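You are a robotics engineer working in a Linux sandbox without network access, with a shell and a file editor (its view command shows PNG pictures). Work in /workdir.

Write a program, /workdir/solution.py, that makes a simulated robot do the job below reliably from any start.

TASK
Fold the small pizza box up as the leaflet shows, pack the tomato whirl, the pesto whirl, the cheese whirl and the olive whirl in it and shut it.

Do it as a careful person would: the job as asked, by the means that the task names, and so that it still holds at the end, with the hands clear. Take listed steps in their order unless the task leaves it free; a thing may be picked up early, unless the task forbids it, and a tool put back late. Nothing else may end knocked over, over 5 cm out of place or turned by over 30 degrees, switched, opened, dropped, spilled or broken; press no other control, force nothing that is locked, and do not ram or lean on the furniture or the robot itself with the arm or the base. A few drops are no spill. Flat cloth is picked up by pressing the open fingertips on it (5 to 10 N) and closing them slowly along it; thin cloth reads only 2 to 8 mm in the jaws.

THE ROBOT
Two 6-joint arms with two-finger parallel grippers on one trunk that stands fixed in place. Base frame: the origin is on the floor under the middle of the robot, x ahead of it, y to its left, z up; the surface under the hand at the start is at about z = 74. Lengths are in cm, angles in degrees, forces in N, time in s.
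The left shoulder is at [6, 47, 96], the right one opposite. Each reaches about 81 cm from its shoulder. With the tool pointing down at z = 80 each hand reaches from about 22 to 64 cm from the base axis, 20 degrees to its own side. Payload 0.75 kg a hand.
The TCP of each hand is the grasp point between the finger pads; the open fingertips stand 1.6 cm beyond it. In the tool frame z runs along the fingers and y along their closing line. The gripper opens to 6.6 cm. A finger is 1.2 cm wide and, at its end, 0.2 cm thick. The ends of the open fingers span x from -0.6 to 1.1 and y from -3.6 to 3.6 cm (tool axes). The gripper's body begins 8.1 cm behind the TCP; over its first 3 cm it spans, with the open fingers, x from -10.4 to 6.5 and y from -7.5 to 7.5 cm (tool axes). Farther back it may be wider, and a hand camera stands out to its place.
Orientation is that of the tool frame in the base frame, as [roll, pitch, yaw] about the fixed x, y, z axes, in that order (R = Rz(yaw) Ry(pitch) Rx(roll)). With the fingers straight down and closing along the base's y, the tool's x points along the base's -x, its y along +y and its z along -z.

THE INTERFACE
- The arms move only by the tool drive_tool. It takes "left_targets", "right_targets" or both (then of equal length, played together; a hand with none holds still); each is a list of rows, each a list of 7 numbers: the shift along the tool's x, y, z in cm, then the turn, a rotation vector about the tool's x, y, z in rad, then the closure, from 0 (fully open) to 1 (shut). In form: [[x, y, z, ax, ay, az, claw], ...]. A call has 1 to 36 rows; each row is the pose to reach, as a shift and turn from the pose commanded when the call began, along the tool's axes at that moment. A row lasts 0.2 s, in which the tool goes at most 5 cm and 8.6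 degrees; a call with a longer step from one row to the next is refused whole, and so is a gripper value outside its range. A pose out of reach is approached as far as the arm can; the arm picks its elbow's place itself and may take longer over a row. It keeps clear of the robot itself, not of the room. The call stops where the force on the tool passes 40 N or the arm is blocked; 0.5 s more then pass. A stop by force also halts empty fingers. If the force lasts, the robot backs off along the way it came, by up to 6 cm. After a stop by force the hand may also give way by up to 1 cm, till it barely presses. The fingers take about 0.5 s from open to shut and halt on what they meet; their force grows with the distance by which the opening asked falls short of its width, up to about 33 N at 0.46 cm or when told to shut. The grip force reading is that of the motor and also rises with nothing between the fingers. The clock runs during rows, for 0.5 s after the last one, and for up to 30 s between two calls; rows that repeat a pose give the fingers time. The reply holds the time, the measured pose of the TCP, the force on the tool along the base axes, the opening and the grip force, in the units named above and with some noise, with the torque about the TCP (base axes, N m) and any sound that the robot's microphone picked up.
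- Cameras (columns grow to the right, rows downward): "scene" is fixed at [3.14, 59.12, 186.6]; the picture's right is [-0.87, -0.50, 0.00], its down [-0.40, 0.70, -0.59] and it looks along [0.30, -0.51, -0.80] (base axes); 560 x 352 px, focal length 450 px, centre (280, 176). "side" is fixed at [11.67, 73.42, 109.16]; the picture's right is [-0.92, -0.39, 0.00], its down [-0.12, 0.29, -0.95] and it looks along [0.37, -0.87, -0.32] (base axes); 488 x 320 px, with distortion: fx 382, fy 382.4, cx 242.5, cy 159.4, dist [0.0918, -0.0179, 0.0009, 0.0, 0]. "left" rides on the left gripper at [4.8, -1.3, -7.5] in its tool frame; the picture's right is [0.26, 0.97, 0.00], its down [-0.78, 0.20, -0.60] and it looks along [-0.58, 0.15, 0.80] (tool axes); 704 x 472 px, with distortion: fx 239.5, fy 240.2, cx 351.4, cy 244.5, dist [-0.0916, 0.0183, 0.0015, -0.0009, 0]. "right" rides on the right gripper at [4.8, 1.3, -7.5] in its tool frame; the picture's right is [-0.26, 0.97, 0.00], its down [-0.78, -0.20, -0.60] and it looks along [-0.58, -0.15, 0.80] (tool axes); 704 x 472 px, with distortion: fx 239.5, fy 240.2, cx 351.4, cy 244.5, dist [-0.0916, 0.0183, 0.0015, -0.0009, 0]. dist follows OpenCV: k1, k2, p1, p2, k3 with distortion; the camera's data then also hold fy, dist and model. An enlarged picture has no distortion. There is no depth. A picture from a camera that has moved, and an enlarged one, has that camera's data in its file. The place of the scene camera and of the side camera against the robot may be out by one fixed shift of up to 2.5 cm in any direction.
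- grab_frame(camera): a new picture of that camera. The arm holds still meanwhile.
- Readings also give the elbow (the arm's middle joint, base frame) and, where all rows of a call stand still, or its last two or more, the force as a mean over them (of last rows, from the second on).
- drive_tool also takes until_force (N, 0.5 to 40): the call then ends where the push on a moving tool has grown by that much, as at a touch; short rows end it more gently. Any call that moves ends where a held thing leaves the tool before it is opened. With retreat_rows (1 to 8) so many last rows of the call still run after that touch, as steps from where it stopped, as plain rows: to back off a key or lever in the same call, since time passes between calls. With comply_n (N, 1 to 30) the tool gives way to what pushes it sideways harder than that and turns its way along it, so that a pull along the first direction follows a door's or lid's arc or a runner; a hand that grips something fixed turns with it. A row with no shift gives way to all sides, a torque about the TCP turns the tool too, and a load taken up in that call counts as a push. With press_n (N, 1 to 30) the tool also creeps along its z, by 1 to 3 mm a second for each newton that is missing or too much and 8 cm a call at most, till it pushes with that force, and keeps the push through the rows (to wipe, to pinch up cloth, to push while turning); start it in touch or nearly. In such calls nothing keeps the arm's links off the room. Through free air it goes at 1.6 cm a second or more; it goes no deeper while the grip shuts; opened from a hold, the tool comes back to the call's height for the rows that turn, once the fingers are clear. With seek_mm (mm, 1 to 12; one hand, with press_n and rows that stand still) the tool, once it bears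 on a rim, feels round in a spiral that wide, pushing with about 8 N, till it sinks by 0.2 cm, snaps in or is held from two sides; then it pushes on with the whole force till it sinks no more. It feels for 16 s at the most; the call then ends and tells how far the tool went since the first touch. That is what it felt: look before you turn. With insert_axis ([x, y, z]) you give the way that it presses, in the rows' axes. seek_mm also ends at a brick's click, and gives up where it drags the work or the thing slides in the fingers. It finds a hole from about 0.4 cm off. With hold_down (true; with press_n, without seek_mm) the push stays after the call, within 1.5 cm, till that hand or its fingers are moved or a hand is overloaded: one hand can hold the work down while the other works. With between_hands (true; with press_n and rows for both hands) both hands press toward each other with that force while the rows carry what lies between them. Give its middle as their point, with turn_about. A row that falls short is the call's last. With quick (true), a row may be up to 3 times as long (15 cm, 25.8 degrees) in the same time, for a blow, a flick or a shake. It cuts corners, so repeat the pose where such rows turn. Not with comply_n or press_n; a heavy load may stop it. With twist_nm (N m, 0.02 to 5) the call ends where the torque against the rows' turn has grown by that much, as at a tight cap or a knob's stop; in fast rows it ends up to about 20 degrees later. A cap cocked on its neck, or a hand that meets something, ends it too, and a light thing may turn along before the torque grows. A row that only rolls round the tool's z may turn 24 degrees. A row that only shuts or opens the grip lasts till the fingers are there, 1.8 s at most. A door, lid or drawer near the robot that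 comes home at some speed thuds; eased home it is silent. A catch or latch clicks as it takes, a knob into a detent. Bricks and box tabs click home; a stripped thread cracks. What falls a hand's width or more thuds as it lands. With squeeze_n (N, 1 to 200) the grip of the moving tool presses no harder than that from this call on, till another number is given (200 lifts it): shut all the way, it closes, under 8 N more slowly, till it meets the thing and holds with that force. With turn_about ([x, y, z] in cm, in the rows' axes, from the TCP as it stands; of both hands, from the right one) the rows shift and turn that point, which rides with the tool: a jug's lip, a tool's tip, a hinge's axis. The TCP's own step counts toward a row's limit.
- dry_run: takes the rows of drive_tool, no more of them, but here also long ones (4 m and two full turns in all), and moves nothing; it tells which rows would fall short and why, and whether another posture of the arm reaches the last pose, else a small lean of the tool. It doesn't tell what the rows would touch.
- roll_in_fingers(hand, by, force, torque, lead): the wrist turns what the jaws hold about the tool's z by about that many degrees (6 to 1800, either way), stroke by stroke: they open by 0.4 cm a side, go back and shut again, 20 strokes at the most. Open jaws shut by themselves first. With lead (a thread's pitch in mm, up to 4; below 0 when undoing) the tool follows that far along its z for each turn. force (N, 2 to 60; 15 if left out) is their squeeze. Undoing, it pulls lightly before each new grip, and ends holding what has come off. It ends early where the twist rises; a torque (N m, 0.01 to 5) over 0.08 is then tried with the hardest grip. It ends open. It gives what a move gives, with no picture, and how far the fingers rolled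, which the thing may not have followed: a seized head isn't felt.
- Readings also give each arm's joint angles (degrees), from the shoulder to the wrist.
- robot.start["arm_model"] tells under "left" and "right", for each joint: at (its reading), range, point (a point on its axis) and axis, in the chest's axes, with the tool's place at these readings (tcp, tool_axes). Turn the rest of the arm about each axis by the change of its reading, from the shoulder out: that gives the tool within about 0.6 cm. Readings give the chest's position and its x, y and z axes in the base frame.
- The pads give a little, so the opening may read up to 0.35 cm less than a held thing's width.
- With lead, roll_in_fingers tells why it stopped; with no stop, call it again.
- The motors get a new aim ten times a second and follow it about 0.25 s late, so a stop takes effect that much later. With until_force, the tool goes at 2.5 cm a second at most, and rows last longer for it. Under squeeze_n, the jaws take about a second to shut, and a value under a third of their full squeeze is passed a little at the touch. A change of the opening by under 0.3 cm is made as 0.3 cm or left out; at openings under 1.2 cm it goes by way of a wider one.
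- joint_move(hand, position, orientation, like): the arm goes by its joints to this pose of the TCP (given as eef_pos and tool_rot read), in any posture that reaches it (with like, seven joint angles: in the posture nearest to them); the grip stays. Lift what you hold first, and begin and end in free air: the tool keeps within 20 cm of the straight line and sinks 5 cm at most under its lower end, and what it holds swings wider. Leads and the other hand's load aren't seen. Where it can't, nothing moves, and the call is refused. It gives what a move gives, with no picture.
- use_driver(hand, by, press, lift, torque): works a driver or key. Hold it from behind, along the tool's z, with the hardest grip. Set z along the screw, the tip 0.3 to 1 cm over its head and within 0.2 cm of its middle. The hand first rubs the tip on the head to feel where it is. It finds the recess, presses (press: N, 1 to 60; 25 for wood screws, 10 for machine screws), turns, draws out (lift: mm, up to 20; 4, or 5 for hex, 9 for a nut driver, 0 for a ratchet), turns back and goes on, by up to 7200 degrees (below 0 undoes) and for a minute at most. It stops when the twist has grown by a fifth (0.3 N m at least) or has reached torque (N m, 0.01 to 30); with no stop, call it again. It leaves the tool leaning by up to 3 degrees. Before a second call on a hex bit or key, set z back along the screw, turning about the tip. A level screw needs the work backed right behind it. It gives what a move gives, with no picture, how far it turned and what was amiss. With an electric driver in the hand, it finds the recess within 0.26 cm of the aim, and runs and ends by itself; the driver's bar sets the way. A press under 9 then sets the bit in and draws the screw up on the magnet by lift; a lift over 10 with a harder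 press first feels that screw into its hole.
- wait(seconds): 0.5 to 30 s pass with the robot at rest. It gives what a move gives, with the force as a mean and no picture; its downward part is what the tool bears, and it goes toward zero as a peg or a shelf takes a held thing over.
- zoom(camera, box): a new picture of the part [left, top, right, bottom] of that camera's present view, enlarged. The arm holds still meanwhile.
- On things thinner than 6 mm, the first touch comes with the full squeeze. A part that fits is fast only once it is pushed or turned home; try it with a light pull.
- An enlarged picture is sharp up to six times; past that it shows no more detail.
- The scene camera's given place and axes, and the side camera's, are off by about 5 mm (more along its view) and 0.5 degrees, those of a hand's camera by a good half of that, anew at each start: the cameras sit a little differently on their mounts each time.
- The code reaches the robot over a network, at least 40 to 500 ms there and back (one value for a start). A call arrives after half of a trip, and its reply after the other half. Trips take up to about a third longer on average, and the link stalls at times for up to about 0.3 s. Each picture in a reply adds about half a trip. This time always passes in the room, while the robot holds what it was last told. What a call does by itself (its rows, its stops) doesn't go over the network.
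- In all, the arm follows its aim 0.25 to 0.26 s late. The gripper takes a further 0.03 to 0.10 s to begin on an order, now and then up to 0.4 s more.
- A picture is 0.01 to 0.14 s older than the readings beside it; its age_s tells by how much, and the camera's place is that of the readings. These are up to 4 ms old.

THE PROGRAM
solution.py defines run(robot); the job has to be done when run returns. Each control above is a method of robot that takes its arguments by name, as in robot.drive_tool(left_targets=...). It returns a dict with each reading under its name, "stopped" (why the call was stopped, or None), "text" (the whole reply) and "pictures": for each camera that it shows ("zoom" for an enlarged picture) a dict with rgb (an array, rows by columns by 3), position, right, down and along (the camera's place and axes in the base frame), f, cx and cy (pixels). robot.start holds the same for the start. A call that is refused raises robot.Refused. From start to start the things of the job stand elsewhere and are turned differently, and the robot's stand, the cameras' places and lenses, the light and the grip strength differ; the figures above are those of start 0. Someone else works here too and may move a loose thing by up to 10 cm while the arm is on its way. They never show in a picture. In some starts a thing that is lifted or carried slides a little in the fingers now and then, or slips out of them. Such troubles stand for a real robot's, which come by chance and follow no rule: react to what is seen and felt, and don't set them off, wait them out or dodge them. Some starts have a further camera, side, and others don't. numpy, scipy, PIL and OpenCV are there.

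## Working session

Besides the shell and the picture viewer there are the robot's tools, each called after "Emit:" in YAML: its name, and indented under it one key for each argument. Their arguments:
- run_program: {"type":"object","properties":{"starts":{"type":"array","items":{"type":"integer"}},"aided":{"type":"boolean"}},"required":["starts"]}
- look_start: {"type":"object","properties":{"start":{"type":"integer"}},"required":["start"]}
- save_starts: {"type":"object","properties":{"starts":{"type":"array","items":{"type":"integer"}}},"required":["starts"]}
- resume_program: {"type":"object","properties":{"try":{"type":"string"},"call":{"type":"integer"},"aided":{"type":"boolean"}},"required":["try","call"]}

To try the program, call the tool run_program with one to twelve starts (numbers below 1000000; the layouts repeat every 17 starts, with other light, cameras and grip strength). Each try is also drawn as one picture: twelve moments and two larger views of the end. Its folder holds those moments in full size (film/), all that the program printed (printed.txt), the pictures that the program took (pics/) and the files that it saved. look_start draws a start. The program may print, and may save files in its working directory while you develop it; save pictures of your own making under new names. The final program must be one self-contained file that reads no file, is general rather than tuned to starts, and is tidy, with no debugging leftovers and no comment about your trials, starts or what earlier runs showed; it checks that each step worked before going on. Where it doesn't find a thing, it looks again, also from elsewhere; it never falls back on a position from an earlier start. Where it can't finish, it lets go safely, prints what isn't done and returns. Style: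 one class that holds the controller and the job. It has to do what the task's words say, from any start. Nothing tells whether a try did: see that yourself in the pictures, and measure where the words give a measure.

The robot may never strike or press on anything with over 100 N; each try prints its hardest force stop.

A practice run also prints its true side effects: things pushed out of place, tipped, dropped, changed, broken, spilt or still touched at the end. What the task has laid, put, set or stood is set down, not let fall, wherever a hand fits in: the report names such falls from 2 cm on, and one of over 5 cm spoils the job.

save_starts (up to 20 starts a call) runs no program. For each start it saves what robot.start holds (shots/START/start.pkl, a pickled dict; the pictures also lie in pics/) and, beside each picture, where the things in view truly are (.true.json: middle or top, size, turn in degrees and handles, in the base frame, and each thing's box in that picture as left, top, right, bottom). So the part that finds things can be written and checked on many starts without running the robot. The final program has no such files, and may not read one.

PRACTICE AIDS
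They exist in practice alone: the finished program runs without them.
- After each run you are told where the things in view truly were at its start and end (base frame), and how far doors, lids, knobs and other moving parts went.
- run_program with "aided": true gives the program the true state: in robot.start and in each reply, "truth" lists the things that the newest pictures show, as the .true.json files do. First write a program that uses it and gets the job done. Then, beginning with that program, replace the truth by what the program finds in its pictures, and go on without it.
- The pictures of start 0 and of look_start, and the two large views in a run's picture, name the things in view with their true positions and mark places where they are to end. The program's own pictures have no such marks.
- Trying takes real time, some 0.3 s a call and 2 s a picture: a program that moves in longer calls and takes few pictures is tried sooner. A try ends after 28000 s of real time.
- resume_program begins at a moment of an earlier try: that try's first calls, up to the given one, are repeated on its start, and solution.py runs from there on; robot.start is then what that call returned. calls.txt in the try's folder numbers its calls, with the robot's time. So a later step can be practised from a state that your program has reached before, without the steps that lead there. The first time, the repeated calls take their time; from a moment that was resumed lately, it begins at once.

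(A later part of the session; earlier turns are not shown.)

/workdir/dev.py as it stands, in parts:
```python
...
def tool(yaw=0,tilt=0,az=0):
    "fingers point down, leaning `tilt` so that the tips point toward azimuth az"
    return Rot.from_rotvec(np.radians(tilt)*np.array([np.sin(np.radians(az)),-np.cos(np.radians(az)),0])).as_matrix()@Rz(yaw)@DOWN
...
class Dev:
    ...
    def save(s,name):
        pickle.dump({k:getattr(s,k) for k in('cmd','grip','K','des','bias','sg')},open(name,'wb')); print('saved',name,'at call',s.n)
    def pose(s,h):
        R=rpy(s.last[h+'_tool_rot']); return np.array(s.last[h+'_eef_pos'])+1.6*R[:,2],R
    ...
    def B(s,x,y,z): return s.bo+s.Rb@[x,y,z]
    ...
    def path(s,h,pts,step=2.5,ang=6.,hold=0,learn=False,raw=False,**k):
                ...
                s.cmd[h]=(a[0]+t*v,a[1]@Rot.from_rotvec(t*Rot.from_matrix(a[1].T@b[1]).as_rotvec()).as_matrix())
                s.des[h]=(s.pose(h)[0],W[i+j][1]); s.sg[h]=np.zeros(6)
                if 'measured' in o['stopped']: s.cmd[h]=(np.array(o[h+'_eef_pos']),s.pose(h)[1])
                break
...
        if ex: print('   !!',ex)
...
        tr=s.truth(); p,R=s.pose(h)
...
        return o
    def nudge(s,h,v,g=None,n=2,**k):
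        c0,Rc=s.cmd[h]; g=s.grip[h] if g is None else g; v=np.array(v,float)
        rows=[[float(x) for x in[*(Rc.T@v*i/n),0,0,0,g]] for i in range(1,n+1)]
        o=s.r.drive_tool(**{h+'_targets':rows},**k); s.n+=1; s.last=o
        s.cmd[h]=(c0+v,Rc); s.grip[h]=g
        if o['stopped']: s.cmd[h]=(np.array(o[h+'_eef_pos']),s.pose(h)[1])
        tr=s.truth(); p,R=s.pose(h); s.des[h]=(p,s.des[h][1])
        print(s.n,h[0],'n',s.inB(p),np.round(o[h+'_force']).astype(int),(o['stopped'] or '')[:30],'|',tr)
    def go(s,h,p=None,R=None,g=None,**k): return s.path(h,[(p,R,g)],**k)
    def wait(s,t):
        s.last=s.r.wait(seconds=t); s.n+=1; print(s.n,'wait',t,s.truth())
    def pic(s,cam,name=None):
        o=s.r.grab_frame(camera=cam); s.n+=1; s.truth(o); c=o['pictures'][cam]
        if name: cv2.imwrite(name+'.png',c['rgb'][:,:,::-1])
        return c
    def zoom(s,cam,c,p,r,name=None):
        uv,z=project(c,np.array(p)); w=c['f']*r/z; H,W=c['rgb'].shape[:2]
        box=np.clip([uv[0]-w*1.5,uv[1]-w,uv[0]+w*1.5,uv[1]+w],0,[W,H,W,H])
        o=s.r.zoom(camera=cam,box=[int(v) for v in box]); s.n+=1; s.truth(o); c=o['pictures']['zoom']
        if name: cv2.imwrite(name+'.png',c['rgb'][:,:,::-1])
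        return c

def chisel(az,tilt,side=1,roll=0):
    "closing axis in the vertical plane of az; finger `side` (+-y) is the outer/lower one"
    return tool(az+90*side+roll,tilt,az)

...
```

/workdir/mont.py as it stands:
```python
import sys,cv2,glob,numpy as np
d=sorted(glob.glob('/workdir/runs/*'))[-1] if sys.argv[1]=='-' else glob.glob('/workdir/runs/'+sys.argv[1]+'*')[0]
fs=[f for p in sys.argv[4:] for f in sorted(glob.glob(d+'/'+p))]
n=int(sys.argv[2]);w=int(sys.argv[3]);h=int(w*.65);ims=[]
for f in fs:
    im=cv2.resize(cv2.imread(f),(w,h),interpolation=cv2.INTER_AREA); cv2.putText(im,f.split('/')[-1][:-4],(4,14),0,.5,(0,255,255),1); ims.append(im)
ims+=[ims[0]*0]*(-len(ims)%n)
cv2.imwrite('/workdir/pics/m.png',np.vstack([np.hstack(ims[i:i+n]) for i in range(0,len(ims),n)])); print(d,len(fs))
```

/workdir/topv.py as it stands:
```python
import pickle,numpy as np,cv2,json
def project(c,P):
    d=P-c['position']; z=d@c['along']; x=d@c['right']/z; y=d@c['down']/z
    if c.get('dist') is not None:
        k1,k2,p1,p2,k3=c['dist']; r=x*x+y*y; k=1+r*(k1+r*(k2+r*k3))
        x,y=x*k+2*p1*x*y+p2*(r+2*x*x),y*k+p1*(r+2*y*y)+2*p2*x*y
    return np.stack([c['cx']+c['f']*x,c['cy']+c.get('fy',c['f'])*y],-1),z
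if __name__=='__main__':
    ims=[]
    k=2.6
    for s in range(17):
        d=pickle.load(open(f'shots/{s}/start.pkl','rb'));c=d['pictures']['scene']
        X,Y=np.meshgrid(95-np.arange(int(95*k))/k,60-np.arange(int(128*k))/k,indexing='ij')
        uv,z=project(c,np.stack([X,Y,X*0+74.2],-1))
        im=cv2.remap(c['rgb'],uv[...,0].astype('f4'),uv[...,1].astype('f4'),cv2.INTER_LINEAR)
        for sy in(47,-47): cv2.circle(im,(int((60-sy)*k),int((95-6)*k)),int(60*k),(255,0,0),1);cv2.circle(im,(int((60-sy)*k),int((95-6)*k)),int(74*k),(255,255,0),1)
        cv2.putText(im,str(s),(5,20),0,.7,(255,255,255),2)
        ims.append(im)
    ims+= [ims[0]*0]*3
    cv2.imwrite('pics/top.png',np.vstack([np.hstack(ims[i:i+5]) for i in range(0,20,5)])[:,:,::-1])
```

```bash
cd /workdir; cat $(ls -d runs/* | tail -1)/log.txt; python3 mont.py - 3 400 'a*.png'
```

```text
a1 10 off [ 0.   -3.25 -0.57]
2 l tip [ 11.03 -11.84   8.95] err [ 0.03 -0.14  0.38] F [ 3 -1  6] 6.6  | 41.7,8.5,-177  
3 l tip [ 11.35 -11.94   2.95] err [ 0.35 -0.24  0.38] F [ 3 -3  5] 6.6  | 41.7,8.5,-177  
4 l tip [ 11.14 -11.71   0.61] err [ 0.14 -0.01  0.24] F [ 2  0 12] 6.6  | 41.7,8.5,-177  
6 l n [ 11.47 -11.18   0.78] [-7  9  3]  | 41.7,8.5,-177  
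7 l n [ 11.6  -11.02   0.82] [-6  7  1]  | 41.7,8.5,-177  
8 l n [ 11.59 -10.59   1.02] [-6  7  1]  | 41.7,8.6,-177  
9 l n [ 11.58 -10.42   1.17] [-5  7  0]  | 41.7,8.6,-177  
10 l n [ 11.64 -10.16   1.31] [-5  6 -3]  | 41.7,8.6,-177  
12 l n [11.71 -9.93  1.49] [-4  5 -5]  | 41.7,8.6,-177  
13 l n [11.72 -9.65  1.68] [-4  5 -5]  | 41.7,8.6,-177  
14 l n [11.77 -9.32  1.87] [-3  4 -5]  | 41.7,8.6,-177  
15 l n [11.8  -9.21  2.05] [-3  4 -8]  | 41.7,8.6,-177  
16 l n [11.77 -8.85  2.31] [-2  4 -7]  | 41.7,8.6,-177  
18 l tip [ 10.9  -14.7    2.81] err [-0.11  0.3   0.24] F [ 9 -8 -6] 6.6  | 41.7,8.6,-177  
19 l tip [ 10.61 -14.85  10.76] err [-0.39  0.15  0.18] F [-2  1 -9] 6.6  | 41.7,8.6,-177  
a2 35 off [ 0.   -2.7  -1.89]
20 l tip [ -0.04 -17.56   9.61] err [-0.14 -0.15 -0.29] F [-11   3   3] 6.6  | 41.8,8.6,-177  
21 l tip [  0.28 -17.66   3.64] err [ 0.18 -0.26 -0.25] F [ 3 -1  5] 6.6  | 41.8,8.6,-177  
22 l tip [  0.28 -17.51   1.87] err [ 0.18 -0.11  0.18] F [-14  10  18] 6.57  | 41.8,8.6,-177  
24 l n [  0.16 -16.56   2.01] [-9  4  4]  | 41.8,8.6,-177  
25 l n [  0.16 -16.51   2.02] [-5  4  0]  | 41.8,8.6,-177  
26 l n [  0.17 -16.46   2.04] [-2  4 -4]  | 41.8,8.6,-177  
27 l n [  0.19 -16.43   2.02] [-2  7 -6]  | 41.8,8.6,-177  
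28 l n [  0.08 -16.41   2.03] [-5  9 -5]  | 41.7,8.6,-177  
30 l n [  0.18 -16.39   2.04] [-5 10 -7]  | 41.8,8.6,-177  
31 l n [  0.13 -16.34   2.09] [-2 14 -8]  | 41.8,8.6,-177  
32 l n [  0.11 -16.35   2.35] [-4 17 -8]  | 41.8,8.5,-177  iw=2 wt=2
33 l n [  0.07 -16.3    2.67] [-4 17 -7]  | 41.9,8.4,-177  iw=4 wt=4
34 l n [  0.02 -16.21   2.94] [-5 19 -6]  | 42.0,8.3,-177  iw=6 wt=5
36 l tip [  0.19 -21.03   4.04] err [-0.19  0.18  0.14] F [11 -2 -9] 6.6  | 42.1,8.2,-177  fw=1 iw=1
37 l tip [ -0.15 -21.03  12.09] err [-0.54  0.08  0.2 ] F [ 2 -1 -8] 6.6  | 42.1,8.3,-177  fw=1 iw=1
/workdir/runs/015_start7 6
```

View /workdir/pics/m.png

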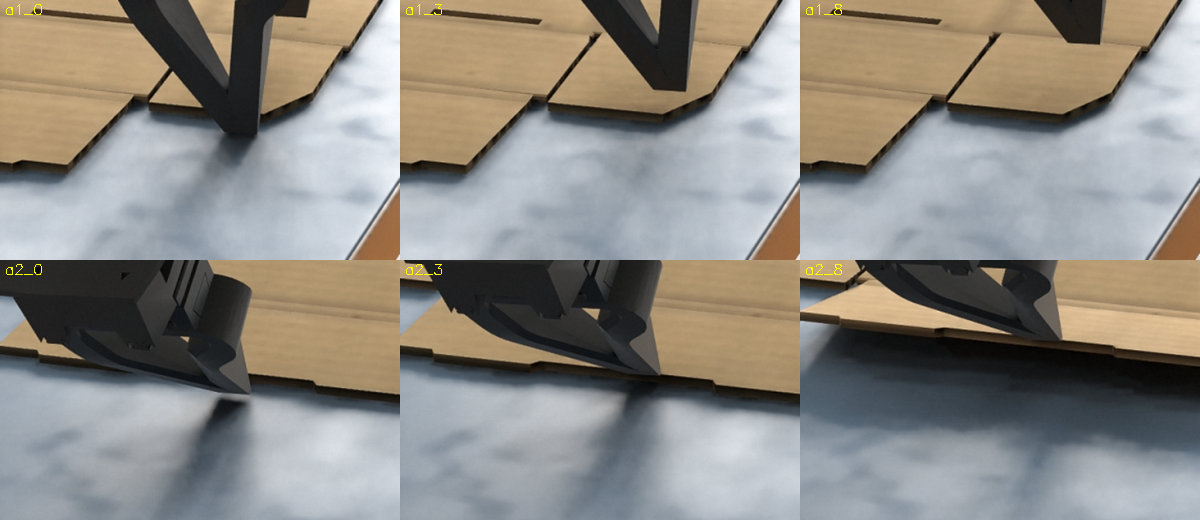

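```bash
cd /workdir
cat > solution.py <<'E'
import sys
sys.path.insert(0,'/workdir')
from dev import *
@guard
def run(robot):
    d=Dev(robot,'/workdir/runs/013_start7/s1.pkl'); B=d.B
    side=d.pic('side')
    def lift(name,e,n,L,tilt,sd,push=.7):
        e=np.array([*e,0.]);n=np.array([*n,0.]);up=np.array([0,0,1.])
        az=d.yaw+np.degrees(np.arctan2(n[1],n[0]))
        R=chisel(az,tilt,sd); off=R@[0,3.3*sd,0]; print(name,tilt,'off',d.Rb.T@off)
        bo,Rb=d.bo.copy(),d.Rb.copy()
        G=lambda p,g=None,**k:d.go('left',bo+Rb@p-off,R,g,**k)
        G(e-n*.4+up*8,0); G(e-n*.4+up*2,learn=True); G(e-n*.4-up*.2,step=.5)
        d.nudge('left',Rb@(n*1.3+up*.7))
        d.nudge('left',Rb@(n*1.2+up*1.2),n=5)
        for i in range(5):
            d.nudge('left',Rb@(n*.1+up*.8),n=3)
        d.zoom('side',side,B(*e),7,name+f'_{i}')
        return lambda *p,**k:d.go('left',d.B(*p)-off,R,**k)
    G=lift('a2',(0,-19.5),(0,1),10.8,35,1)
    G(0,-15,3); G(0,-13,3)
    d.zoom('side',side,B(0,-12,3),8,'b0')
    G(0,-18,3); d.wait(2)
    d.save('s2.pkl')
    G(0,-11,3);G(0,-16,3); d.wait(2)
    G(0,-9,3); d.zoom('side',side,B(0,-12,3),8,'b1'); G(0,-14,3); d.wait(2)
    G(0,-7.5,3);G(0,-14,3); d.wait(2)
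    G(0,-6,3);G(0,-14,3); d.wait(2); d.wait(20)
    d.zoom('side',side,B(0,-12,3),8,'b2')
E
```

```text
(no output)
```

Emit:
resume_program:
  try: "013_start7"
  call: 4
  aided: true

```text
start 7: the program ran to its end; ended at 78 s after 32 calls; force stops 0; side effects: wj box is still touched; picture: runs/016_start7/film.png
truly, at the start (base frame, cm): small pizza box middle [41.1, 7.8, 74.1], turned -177.0 degrees; tomato whirl middle [35.7, -35.6, 75.5], turned -81.0 degrees; small pizza box inside top [41.1, 7.7, 74.3], turned -177.0 degrees; pesto whirl middle [37.1, -44.1, 75.5], turned -11.0 degrees; cheese whirl middle [44.2, -34.2, 75.5], turned 59.0 degrees; olive whirl middle [45.6, -42.7, 75.5], turned 129.0 degrees; small pizza box right back ear middle [31.0, -3.9, 74.1], turned to 0.0 degrees (shut 90.0, open 0.0); small pizza box right side middle [30.4, 7.3, 74.1], turned to -0.0 degrees (shut 90.0, open 0.0); small pizza box back wall middle [41.7, -3.4, 74.1], turned to -0.0 degrees (shut 90.0, open 0.0); small pizza box right lid wing middle [32.6, -14.9, 74.1], turned to 0.0 degrees (shut 90.0, open 0.0); small pizza box lid middle [42.2, -14.1, 74.1], turned to 0.0 degrees (shut 90.0, open 0.0); small pizza box right front ear middle [29.8, 18.5, 74.1], turned to -0.0 degrees (shut 90.0, open 0.0); small pizza box left back ear middle [52.4, -2.8, 74.1], turned to 0.0 degrees (shut 90.0, open 0.0); small pizza box front wall middle [40.5, 19.0, 74.1], turned to -0.0 degrees (shut 90.0, open 0.0); small pizza box left side middle [51.8, 8.4, 74.1], turned to -0.0 degrees (shut 90.0, open 0.0); small baking tray middle [40.7, -39.2, 74.5], turned -81.0 degrees
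truly, at the end (base frame, cm): small pizza box middle [41.9, 8.6, 74.1], turned -177.0 degrees; tomato whirl middle [35.7, -35.6, 75.5], turned -81.0 degrees; small pizza box inside top [41.9, 8.4, 74.3], turned -177.0 degrees; pesto whirl middle [37.1, -44.1, 75.5], turned -11.0 degrees; cheese whirl middle [44.2, -34.2, 75.5], turned 59.0 degrees; olive whirl middle [45.6, -42.7, 75.5], turned 129.0 degrees; small pizza box back wall middle [42.4, -2.6, 74.1], turned to 0.1 degrees (shut 90.0, open 0.0); small pizza box front wall middle [41.3, 19.8, 74.2], turned to -0.0 degrees (shut 90.0, open 0.0); small pizza box wall top middle [41.2, 22.7, 74.2], turned to 0.3 degrees (shut 90.0, open 0.0); small pizza box inner wall middle [41.1, 25.5, 74.2], turned to 0.4 degrees (shut 90.0, open 0.0); small pizza box right back ear middle [31.7, -3.1, 74.2], turned to 0.1 degrees (shut 90.0, open 0.0); small pizza box right side middle [31.2, 8.0, 74.2], turned to 0.1 degrees (shut 90.0, open 0.0); small pizza box left front ear middle [52.0, 20.3, 74.2], turned to -0.0 degrees (shut 90.0, open 0.0); small pizza box right front ear middle [30.7, 19.3, 74.2], turned to -0.0 degrees (shut 90.0, open 0.0); small pizza box left back ear middle [53.1, -2.1, 74.2], turned to 0.1 degrees (shut 90.0, open 0.0); small pizza box left side middle [52.6, 9.1, 74.2], turned to 0.1 degrees (shut 90.0, open 0.0)
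truly, parts that move: small pizza box right back ear turns from 90 (shut) to 0 (open) degrees: 0 at the start, 0 to 0.1 on the way, 0.1 at the end; small pizza box right side turns from 90 (shut) to 0 (open) degrees: -0 at the start, -0 to 0.1 on the way, 0.1 at the end; small pizza box back wall turns from 90 (shut) to 0 (open) degrees: -0 at the start, -0 to 0.1 on the way, 0.1 at the end; small pizza box right lid wing turns from 90 (shut) to 0 (open) degrees: 0 at the start, 0 to 0 on the way, 0 at the end; small pizza box lid turns from 90 (shut) to 0 (open) degrees: 0 at the start, -0.1 to 0 on the way, -0.1 at the end; small pizza box right front ear turns from 90 (shut) to 0 (open) degrees: -0 at the start, -0 to -0 on the way, -0 at the end; small pizza box left back ear turns from 90 (shut) to 0 (open) degrees: 0 at the start, 0 to 0.1 on the way, 0.1 at the end; small pizza box front wall turns from 90 (shut) to 0 (open) degrees: -0 at the start, -0.1 to 0.8 on the way, -0 at the end
```

```bash
cd /workdir; cat $(ls -d runs/* | tail -1)/log.txt; python3 mont.py - 4 400 '[ab]*.png'
```

```text
a2 35 off [ 0.   -2.7  -1.89]
2 l tip [  0.17 -17.15  10.04] err [0.17 0.05 0.14] F [4 0 5] 6.6  | 41.7,8.5,-177  
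3 l tip [  0.44 -17.24   4.13] err [ 0.44 -0.04  0.24] F [ 3 -1  5] 6.6  | 41.7,8.5,-177  
4 l tip [  0.19 -17.27   1.91] err [ 0.19 -0.07  0.22] F [-14   9  18] 6.56  | 41.7,8.5,-177  
5 l n [  0.07 -16.51   1.91] [-9  8  3]  | 41.7,8.5,-177  
6 l n [  0.04 -16.4    1.9 ] [-5 17 -6]  | 41.7,8.5,-177  
7 l n [  0.18 -16.34   2.29] [-1 13 -9]  | 41.8,8.5,-177  fw=1 iw=2 wt=2
8 l n [  0.68 -15.1    3.49] [-1  0 -7]  | 41.8,8.4,-177  
9 l n [  0.61 -14.9    4.41] [-4  0 -8]  | 41.8,8.4,-177  
10 l n [  0.62 -14.66   5.28] [-2  0 -9]  | 41.8,8.5,-177  
11 l n [  0.56 -14.57   5.91] [-3  2 -8]  | 41.8,8.5,-177  
13 l tip [  0.13 -12.07   4.92] err [0.13 0.23 0.03] F [-10   5   5] 6.6  | 41.8,8.5,-177  
14 l tip [  0.15 -10.28   4.81] err [ 0.15  0.02 -0.09] F [-10   6   4] 6.6  | 41.8,8.5,-177  
16 l tip [ -0.06 -15.08   4.96] err [-0.06  0.22  0.07] F [11 -4 -8] 6.6  | 41.8,8.5,-177  
17 wait 2 41.8,8.5,-177  
saved s2.pkl at call 17
18 l tip [ 0.2  -8.16  4.72] err [ 0.2   0.14 -0.17] F [-10   6   4] 6.6  | 41.8,8.5,-177  
19 l tip [ -0.11 -12.98   4.85] err [-0.11  0.32 -0.04] F [11 -4 -7] 6.6  | 41.8,8.5,-177  
20 wait 2 41.9,8.5,-177  
21 l tip [ 0.2  -6.17  4.76] err [ 0.2   0.13 -0.13] F [-10   7   4] 6.6  | 41.9,8.5,-177  
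23 l tip [  0.09 -11.01   4.83] err [ 0.09  0.29 -0.07] F [12 -5 -8] 6.6  | 41.9,8.5,-177  
24 wait 2 41.9,8.5,-177  
25 l tip [ 0.24 -4.58  4.68] err [ 0.24  0.21 -0.21] F [-11   7   5] 6.6  | 41.9,8.5,-177  
26 l tip [ -0.01 -11.     4.86] err [-0.01  0.3  -0.03] F [11 -5 -8] 6.6  | 41.9,8.5,-177  
27 wait 2 41.9,8.5,-177  
28 l tip [ 0.2  -3.35  4.7 ] err [ 0.2  -0.05 -0.19] F [-10   8   5] 6.6  | 41.9,8.5,-177  
29 l tip [ -0.11 -11.18   4.86] err [-0.11  0.12 -0.04] F [12 -6 -8] 6.6  | 41.9,8.5,-177  
30 wait 2 41.9,8.5,-177  
31 wait 20 41.9,8.6,-177  
/workdir/runs/016_start7 4
```

View /workdir/pics/m.png

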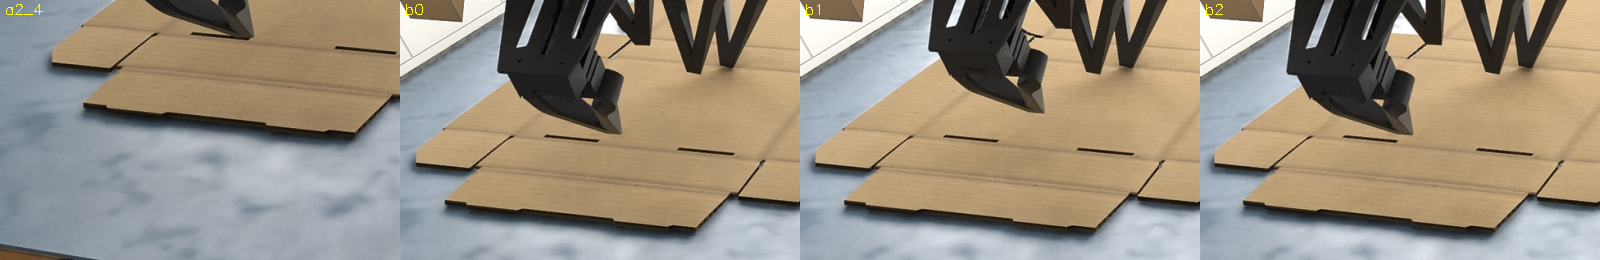

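```bash
cd /workdir; python3 - <<'E'
s=open('/workdir/dev.py').read()
s=s.replace("        print(s.n,h[0],'tip'","        if not s.quiet or o['stopped']: print(s.n,h[0],'tip'").replace("        print(s.n,h[0],'n'","        if not s.quiet or o['stopped']: print(s.n,h[0],'n'")
s=s.replace("s.n=0","s.n=0; s.quiet=False")
open('/workdir/dev.py','w').write(s)
E
cat > solution.py <<'E'
import sys
sys.path.insert(0,'/workdir')
from dev import *
@guard
def run(robot):
    d=Dev(robot); B=d.B
    side=robot.start['pictures']['side']
    d.go('left',B(6,-10,18),tool(90))
    d.go('right',B(0,10,8),tool(-90,8,60),0,learn=True)
    d.go('right',B(0,10,2),learn=True)
    d.go('right',B(0,10,-.8),step=.5)
    d.save('s1.pkl'); d.quiet=True
    def lift(name,e,n,L,tilt,sd,push,part):
        e=np.array([*e,0.]);n=np.array([*n,0.]);up=np.array([0,0,1.])
        az=d.yaw+np.degrees(np.arctan2(n[1],n[0]))
        R=chisel(az,tilt,sd); off=R@[0,3.3*sd,0]; print(name,tilt,push)
        bo,Rb=d.bo.copy(),d.Rb.copy()
        def G(p,g=None,**k):
            d.go('left',bo+Rb@p-off,R,g,**k); q=Rb.T@(d.pose('left')[0]+off-bo)-e
            print(f"  ({q@n:.2f},{q[2]:.2f}) box {(Rb.T@(d.bo-bo))@n:.1f} a={d.T[part]['now']:.0f}",end='')
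            return q[2]
        G(e-n*.7+up*5,0); G(e-n*.7+up*1.2,learn=True); z=G(e-n*.7-up*.4,step=.5); print()
        G(e+n*push+up*(z-.15),step=.3)
        d.zoom('side',side,B(*e),3,name+'_0')
        for h in(.3,.6,1,1.5,2.2,3):
            G(e+n*(push+L-np.sqrt(L*L-h*h))+up*(z+h),step=.2)
            if h==1: d.zoom('side',side,B(*e),3,name+'_1')
        print()
        G(e-n*2+up*3); G(e-n*2+up*6); print()
        return d.T[part]['now']>10
    for i,(tilt,push) in enumerate(((6,1.2),(6,2.5),(15,2.5))):
        if lift(f'a{i}',(13.25,-4),(-1,0),5.1,tilt,1,push,'right side'): break
    d.save('s2.pkl')
E
```

```text
(no output)
```

Emit:
run_program:
  starts: [7]
  aided: true

```text
start 7: the program ran to its end; ended at 69 s after 46 calls; force stops 0; side effects: wj box back is still touched; picture: runs/017_start7/film.png
truly, at the start (base frame, cm): small pizza box middle [41.1, 7.8, 74.1], turned -177.0 degrees; tomato whirl middle [35.7, -35.6, 75.5], turned -81.0 degrees; small pizza box inside top [41.1, 7.7, 74.3], turned -177.0 degrees; pesto whirl middle [37.1, -44.1, 75.5], turned -11.0 degrees; cheese whirl middle [44.2, -34.2, 75.5], turned 59.0 degrees; olive whirl middle [45.6, -42.7, 75.5], turned 129.0 degrees; small pizza box right back ear middle [31.0, -3.9, 74.1], turned to 0.0 degrees (shut 90.0, open 0.0); small pizza box right side middle [30.4, 7.3, 74.1], turned to -0.0 degrees (shut 90.0, open 0.0); small pizza box back wall middle [41.7, -3.4, 74.1], turned to -0.0 degrees (shut 90.0, open 0.0); small pizza box right lid wing middle [32.6, -14.9, 74.1], turned to 0.0 degrees (shut 90.0, open 0.0); small pizza box lid middle [42.2, -14.1, 74.1], turned to 0.0 degrees (shut 90.0, open 0.0); small pizza box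 right front ear middle [29.8, 18.5, 74.1], turned to -0.0 degrees (shut 90.0, open 0.0); small pizza box left back ear middle [52.4, -2.8, 74.1], turned to 0.0 degrees (shut 90.0, open 0.0); small pizza box front wall middle [40.5, 19.0, 74.1], turned to -0.0 degrees (shut 90.0, open 0.0); small pizza box left side middle [51.8, 8.4, 74.1], turned to -0.0 degrees (shut 90.0, open 0.0); small baking tray middle [40.7, -39.2, 74.5], turned -81.0 degrees
truly, at the end (base frame, cm): small pizza box middle [46.8, 5.7, 74.5], turned 159.0 degrees; tomato whirl middle [35.7, -35.6, 75.5], turned -81.0 degrees; small pizza box inside top [46.7, 5.5, 74.7], turned 159.0 degrees; pesto whirl middle [37.1, -44.1, 75.5], turned -11.0 degrees; cheese whirl middle [44.2, -34.2, 75.5], turned 59.0 degrees; olive whirl middle [45.6, -42.7, 75.5], turned 129.0 degrees; small pizza box back wall middle [42.7, -4.8, 74.1], turned to 2.7 degrees (shut 90.0, open 0.0); small pizza box right side middle [36.8, 9.6, 74.6], turned to 0.4 degrees (shut 90.0, open 0.0); small pizza box right back ear middle [32.7, -0.9, 74.2], turned to 2.5 degrees (shut 90.0, open 0.0); small pizza box left back ear middle [52.7, -8.6, 74.2], turned to 2.5 degrees (shut 90.0, open 0.0); small pizza box right front ear middle [40.8, 20.0, 75.1], turned to -0.2 degrees (shut 90.0, open 0.0); small pizza box lid middle [38.9, -14.7, 74.2], turned to 0.0 degrees (shut 90.0, open 0.0); small pizza box left side middle [56.7, 1.8, 74.6], turned to 1.0 degrees (shut 90.0, open 0.0); small pizza box right lid wing middle [29.7, -11.6, 74.2], turned to 0.1 degrees (shut 90.0, open 0.0); small pizza box left lid wing middle [47.8, -18.5, 74.2], turned to 0.1 degrees (shut 90.0, open 0.0); small pizza box front wall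 middle [50.8, 16.2, 75.0], turned to -0.6 degrees (shut 90.0, open 0.0)
truly, parts that move: small pizza box right back ear turns from 90 (shut) to 0 (open) degrees: 0 at the start, 0 to 9.2 on the way, 2.5 at the end; small pizza box right side turns from 90 (shut) to 0 (open) degrees: -0 at the start, -0 to 6.3 on the way, 0.4 at the end; small pizza box back wall turns from 90 (shut) to 0 (open) degrees: -0 at the start, -0 to 10 on the way, 2.7 at the end; small pizza box right lid wing turns from 90 (shut) to 0 (open) degrees: 0 at the start, 0 to 0.1 on the way, 0.1 at the end; small pizza box lid turns from 90 (shut) to 0 (open) degrees: 0 at the start, 0 to 0 on the way, 0 at the end; small pizza box right front ear turns from 90 (shut) to 0 (open) degrees: -0 at the start, -0.2 to -0 on the way, -0.2 at the end; small pizza box left back ear turns from 90 (shut) to 0 (open) degrees: 0 at the start, 0 to 9.5 on the way, 2.5 at the end; small pizza box front wall turns from 90 (shut) to 0 (open) degrees: -0 at the start, -0.6 to 0.1 on the way, -0.6 at the end
```

```bash
cd /workdir; cat $(ls -d runs/* | tail -1)/log.txt; python3 mont.py - 4 400 '[ab]*.png'
```

```text
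1 l tip [  5.97 -10.02  18.26] err [-0.03 -0.02  0.26] F [ 12 -11   1] 6.6  | 41.1,7.8,-177  
2 r tip [ 0.28 10.39  7.04] err [ 0.28  0.39 -0.96] F [-12 -16   0] 6.6  | 41.1,7.8,-177  
3 r tip [ 0.16 10.11  1.94] err [ 0.16  0.11 -0.06] F [2 3 5] 6.6  | 41.1,7.8,-177  
4 r tip [ 0.38 10.19  0.15] err [-0.04 -0.29  0.95] F [-11 -14  16] 6.6  | 41.5,8.3,-177  
saved s1.pkl at call 4
a0 6 1.2
  (-0.77,5.24) box 0.0 a=0  (-0.89,1.39) box 0.0 a=0  (-0.73,0.02) box 0.0 a=0
  (0.24,-0.01) box 0.2 a=0  (0.71,0.02) box 0.6 a=0  (0.79,0.22) box 0.7 a=1  (0.92,0.63) box 0.8 a=2  (0.96,1.15) box 0.8 a=3  (1.08,1.71) box 0.9 a=4  (1.60,2.57) box 1.3 a=6
  (-1.98,3.17) box 1.4 a=0  (-2.06,6.18) box 1.4 a=0
a1 6 2.5
  (-0.65,5.04) box 0.0 a=0  (-0.66,1.35) box 0.0 a=0  (-0.53,0.04) box 0.0 a=0
  (1.12,-0.05) box 0.9 a=0  (1.87,0.02) box 1.4 a=1  (1.94,0.16) box 1.5 a=1  (2.03,0.34) box 1.6 a=1  (2.14,0.94) box 1.6 a=2  (2.34,1.46) box 1.8 a=4  (2.75,2.01) box 2.1 a=5
  (-1.84,2.83) box 2.1 a=0  (-1.94,5.84) box 2.1 a=0
a2 15 2.5
  (-0.80,4.90) box 0.0 a=0  (-0.80,1.16) box 0.0 a=0  (-0.84,0.10) box 0.0 a=0
  (1.35,0.00) box 0.9 a=1  (1.94,0.17) box 1.4 a=1  (1.98,0.21) box 1.4 a=2  (1.99,0.31) box 1.4 a=3  (2.12,0.78) box 1.6 a=4  (2.29,1.38) box 1.7 a=4  (2.73,2.08) box 1.9 a=6
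  (-2.08,2.95) box 2.0 a=0  (-2.01,5.91) box 2.0 a=0
saved s2.pkl at call 46
/workdir/runs/017_start7 6
```

View /workdir/pics/m.png

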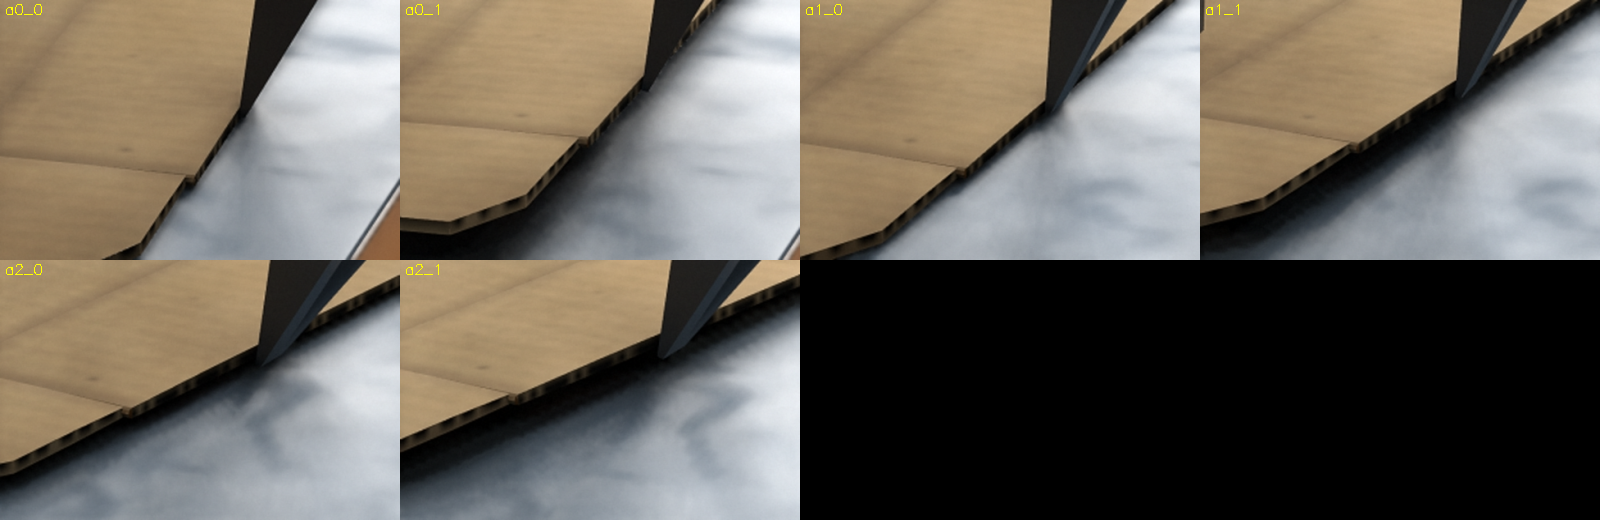

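```bash
cd /workdir; ls; cat dev.py; cat kin.py
```

```text
__pycache__
dev.py
geo.py
kin.py
lib0.py
mont.py
outl.npy
pics
runs
shots
solution.py
start0
topv.py
import sys,numpy as np, cv2, time, pickle
from scipy.spatial.transform import Rotation as Rot
from kin import *
from topv import project
np.set_printoptions(suppress=True,precision=2,linewidth=200)
def rpy(a): return Rot.from_euler('xyz',a,degrees=True).as_matrix()
def Rz(a): return Rot.from_euler('z',a,degrees=True).as_matrix()
DOWN=np.diag([-1.,1,-1])
def tool(yaw=0,tilt=0,az=0):
    "fingers point down, leaning `tilt` so that the tips point toward azimuth az"
    return Rot.from_rotvec(np.radians(tilt)*np.array([np.sin(np.radians(az)),-np.cos(np.radians(az)),0])).as_matrix()@Rz(yaw)@DOWN
DB=np.radians([.2,1.1,.5,.25,.25,.25])
class Dev:
    def __init__(s,robot,state=None):
        sys.stdout=open('log.txt','w',buffering=1)
        s.r=robot; s.last=robot.start; s.n=0; s.quiet=False
        if state:
            s.__dict__.update(pickle.load(open(state,'rb')))
        else:
            s.cmd={h:(np.array(s.last[h+'_eef_pos'],float),DOWN) for h in('left','right')}
            s.grip={'left':0.,'right':0.}
            s.K={h:Kin(robot.start['arm_model'][h]) for h in s.cmd}
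            s.des={h:s.pose(h) for h in s.cmd}
            s.bias={h:np.zeros(6) for h in s.cmd}
            s.sg={h:np.zeros(6) for h in s.cmd}
        s.T={}; s.truth()
    def save(s,name):
        pickle.dump({k:getattr(s,k) for k in('cmd','grip','K','des','bias','sg')},open(name,'wb')); print('saved',name,'at call',s.n)
    def pose(s,h):
        R=rpy(s.last[h+'_tool_rot']); return np.array(s.last[h+'_eef_pos'])+1.6*R[:,2],R
    def truth(s,o=None):
        o=o or s.last
        T={t['name'].replace('small pizza box','').strip():t for t in o.get('truth',[])}
        s.T.update(T)
        if '' in s.T:
            b=s.T['']; s.bo=np.array([*b['centre'][:2],74.]); s.yaw=b['yaw']; s.Rb=Rz(s.yaw)
            return f"{b['centre'][0]},{b['centre'][1]},{b['yaw']:.0f} {b['tilt'] or ''} "+' '.join(''.join(w[0] for w in n.split())+f"={t['now']:.0f}" for n,t in sorted(T.items()) if 'now' in t and abs(t['now'])>.6)
    def B(s,x,y,z): return s.bo+s.Rb@[x,y,z]
    def inB(s,p): return s.Rb.T@(p-s.bo)
    def path(s,h,pts,step=2.5,ang=6.,hold=0,learn=False,raw=False,**k):
        "pts: (tip, R, grip); None keeps"
        K=s.K[h];p0,R0=s.des[h];g0=s.grip[h];W=[]
        for p,R,g in pts:
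            p=p0 if p is None else np.array(p,float); R=R0 if R is None else R; g=g0 if g is None else g
            w=Rot.from_matrix(R0.T@R).as_rotvec()
            n=int(max(1,np.ceil(np.linalg.norm(p-1.6*R[:,2]-p0+1.6*R0[:,2])/step),np.ceil(np.degrees(np.linalg.norm(w))/ang)))
            W+=[(p0+(p-p0)*i/n,R0@Rot.from_rotvec(w*i/n).as_matrix(),g) for i in range(1,n+1)]
            p0,R0,g0=p,R,g
        W+=[W[-1]]*hold
        q=joints(s.last,h); q,_=K.ik(s.des[h][0]-1.6*s.des[h][1][:,2],s.des[h][1],q);C=[];sg=s.sg[h]
        for p,R,g in W:
            qn,e=K.ik(p-1.6*R[:,2],R,q)
            if e>.5: print('   UNREACHABLE',p,round(e,2),np.degrees(qn)); raise Stop()
            sg=np.clip(sg+(qn-q)/np.radians(.15),-1,1); q=qn
            C.append((*K.fk(q+s.bias[h]+DB*sg),g))
        s.sg[h]=sg
        for i in range(0,len(C),36):
            c0,Rc=s.cmd[h];ch=C[i:i+36]
            rows=[[float(x) for x in[*(Rc.T@(p-c0)),*Rot.from_matrix(Rc.T@R).as_rotvec(),g]] for p,R,g in ch]
            o=s.r.drive_tool(**{h+'_targets':rows},**k); s.n+=1; s.last=o
            s.cmd[h]=ch[-1][:2]; s.grip[h]=ch[-1][2]; s.des[h]=(p0,R0)
            if o['stopped']:
                import re
                m=re.search(r'row (\d+)',o['stopped']); j=int(m.group(1))-1
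                a=ch[j-1] if j else (c0,Rc); b=ch[j]; v=b[0]-a[0]
                t=np.clip((np.array(o[h+'_eef_pos'])-a[0])@v/max(v@v,1e-9),0,1)
                s.cmd[h]=(a[0]+t*v,a[1]@Rot.from_rotvec(t*Rot.from_matrix(a[1].T@b[1]).as_rotvec()).as_matrix())
                s.des[h]=(s.pose(h)[0],W[i+j][1]); s.sg[h]=np.zeros(6)
                if 'measured' in o['stopped']: s.cmd[h]=(np.array(o[h+'_eef_pos']),s.pose(h)[1])
                break
        ex=[l for l in o['text'].split('\n') if not l.startswith(('left_','right_','time_s','chest','left joints','right joints','stops so far'))]
        if ex: print('   !!',ex)
        if learn and not o['stopped'] and np.abs(q-joints(o,h)).max()<.07: s.bias[h]=s.bias[h]+.8*(q-joints(o,h))
        tr=s.truth(); p,R=s.pose(h)
        if not s.quiet or o['stopped']: print(s.n,h[0],'tip',s.inB(p) if tr else p,'err',s.Rb.T@(p-p0) if tr else p-p0,'F',np.round(o[h+'_force']).astype(int),o[h+'_opening'],(o['stopped'] or '')[:30],'|',tr)
        return o
    def nudge(s,h,v,g=None,n=2,**k):
        c0,Rc=s.cmd[h]; g=s.grip[h] if g is None else g; v=np.array(v,float)
        rows=[[float(x) for x in[*(Rc.T@v*i/n),0,0,0,g]] for i in range(1,n+1)]
        o=s.r.drive_tool(**{h+'_targets':rows},**k); s.n+=1; s.last=o
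        s.cmd[h]=(c0+v,Rc); s.grip[h]=g
        if o['stopped']: s.cmd[h]=(np.array(o[h+'_eef_pos']),s.pose(h)[1])
        tr=s.truth(); p,R=s.pose(h); s.des[h]=(p,s.des[h][1])
        if not s.quiet or o['stopped']: print(s.n,h[0],'n',s.inB(p),np.round(o[h+'_force']).astype(int),(o['stopped'] or '')[:30],'|',tr)
    def go(s,h,p=None,R=None,g=None,**k): return s.path(h,[(p,R,g)],**k)
    def wait(s,t):
        s.last=s.r.wait(seconds=t); s.n+=1; print(s.n,'wait',t,s.truth())
    def pic(s,cam,name=None):
        o=s.r.grab_frame(camera=cam); s.n+=1; s.truth(o); c=o['pictures'][cam]
        if name: cv2.imwrite(name+'.png',c['rgb'][:,:,::-1])
        return c
    def zoom(s,cam,c,p,r,name=None):
        uv,z=project(c,np.array(p)); w=c['f']*r/z; H,W=c['rgb'].shape[:2]
        box=np.clip([uv[0]-w*1.5,uv[1]-w,uv[0]+w*1.5,uv[1]+w],0,[W,H,W,H])
        o=s.r.zoom(camera=cam,box=[int(v) for v in box]); s.n+=1; s.truth(o); c=o['pictures']['zoom']
        if name: cv2.imwrite(name+'.png',c['rgb'][:,:,::-1])
        return c

def chisel(az,tilt,side=1,roll=0):
    "closing axis in the vertical plane of az; finger `side` (+-y) is the outer/lower one"
    return tool(az+90*side+roll,tilt,az)

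class Stop(Exception): pass
def guard(f):
    def run(robot):
        try: f(robot)
        except Exception as e:
            import traceback; print(traceback.format_exc()[-600:])
    return run
import numpy as np
from scipy.spatial.transform import Rotation as Rot
class Kin:
    def __init__(s,m,chest=(0,0,96.)):
        k=[0,1,3,4,5,6]
        s.at=np.radians(np.array(m['at'])[k]); s.pt=np.array(m['point'])[k]+chest; s.ax=np.array(m['axis'])[k]; s.ax/=np.linalg.norm(s.ax,axis=1)[:,None]
        s.rng=np.radians(np.array(m['range'])[k]); s.tcp=np.array(m['tcp'])+chest
        u,_,v=np.linalg.svd(np.array(m['tool_axes']).T); s.R=u@v
    def fk(s,q,full=False):
        R=np.eye(3);t=np.zeros(3);P=[];A=[]
        for i in range(6):
            P.append(R@s.pt[i]+t);A.append(R@s.ax[i])
            r=Rot.from_rotvec(s.ax[i]*(q[i]-s.at[i])).as_matrix()
            t=t+R@(s.pt[i]-r@s.pt[i]);R=R@r
        p=R@s.tcp+t
        if full:
            P=np.array(P);A=np.array(A)
            return p,R@s.R,np.vstack([np.cross(A,p-P).T,A.T]),P
        return p,R@s.R
    def ik(s,p,R,q):
        q=np.array(q,float);W=np.array([1,1,1,20,20,20.])
        for i in range(40):
            a,B,J,_=s.fk(q,True)
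            e=np.r_[p-a,Rot.from_matrix(R@B.T).as_rotvec()]*W
            if np.abs(e).max()<1e-3:break
            J=J*W[:,None]
            d=J.T@np.linalg.solve(J@J.T+.05*np.eye(6),e)
            q=np.clip(q+d*min(1,.3/np.abs(d).max()),s.rng[:,0],s.rng[:,1])
        return q,np.linalg.norm(e)
def joints(o,h): return np.radians(np.array(o[h+'_joint angles'])[[0,1,3,4,5,6]])
```

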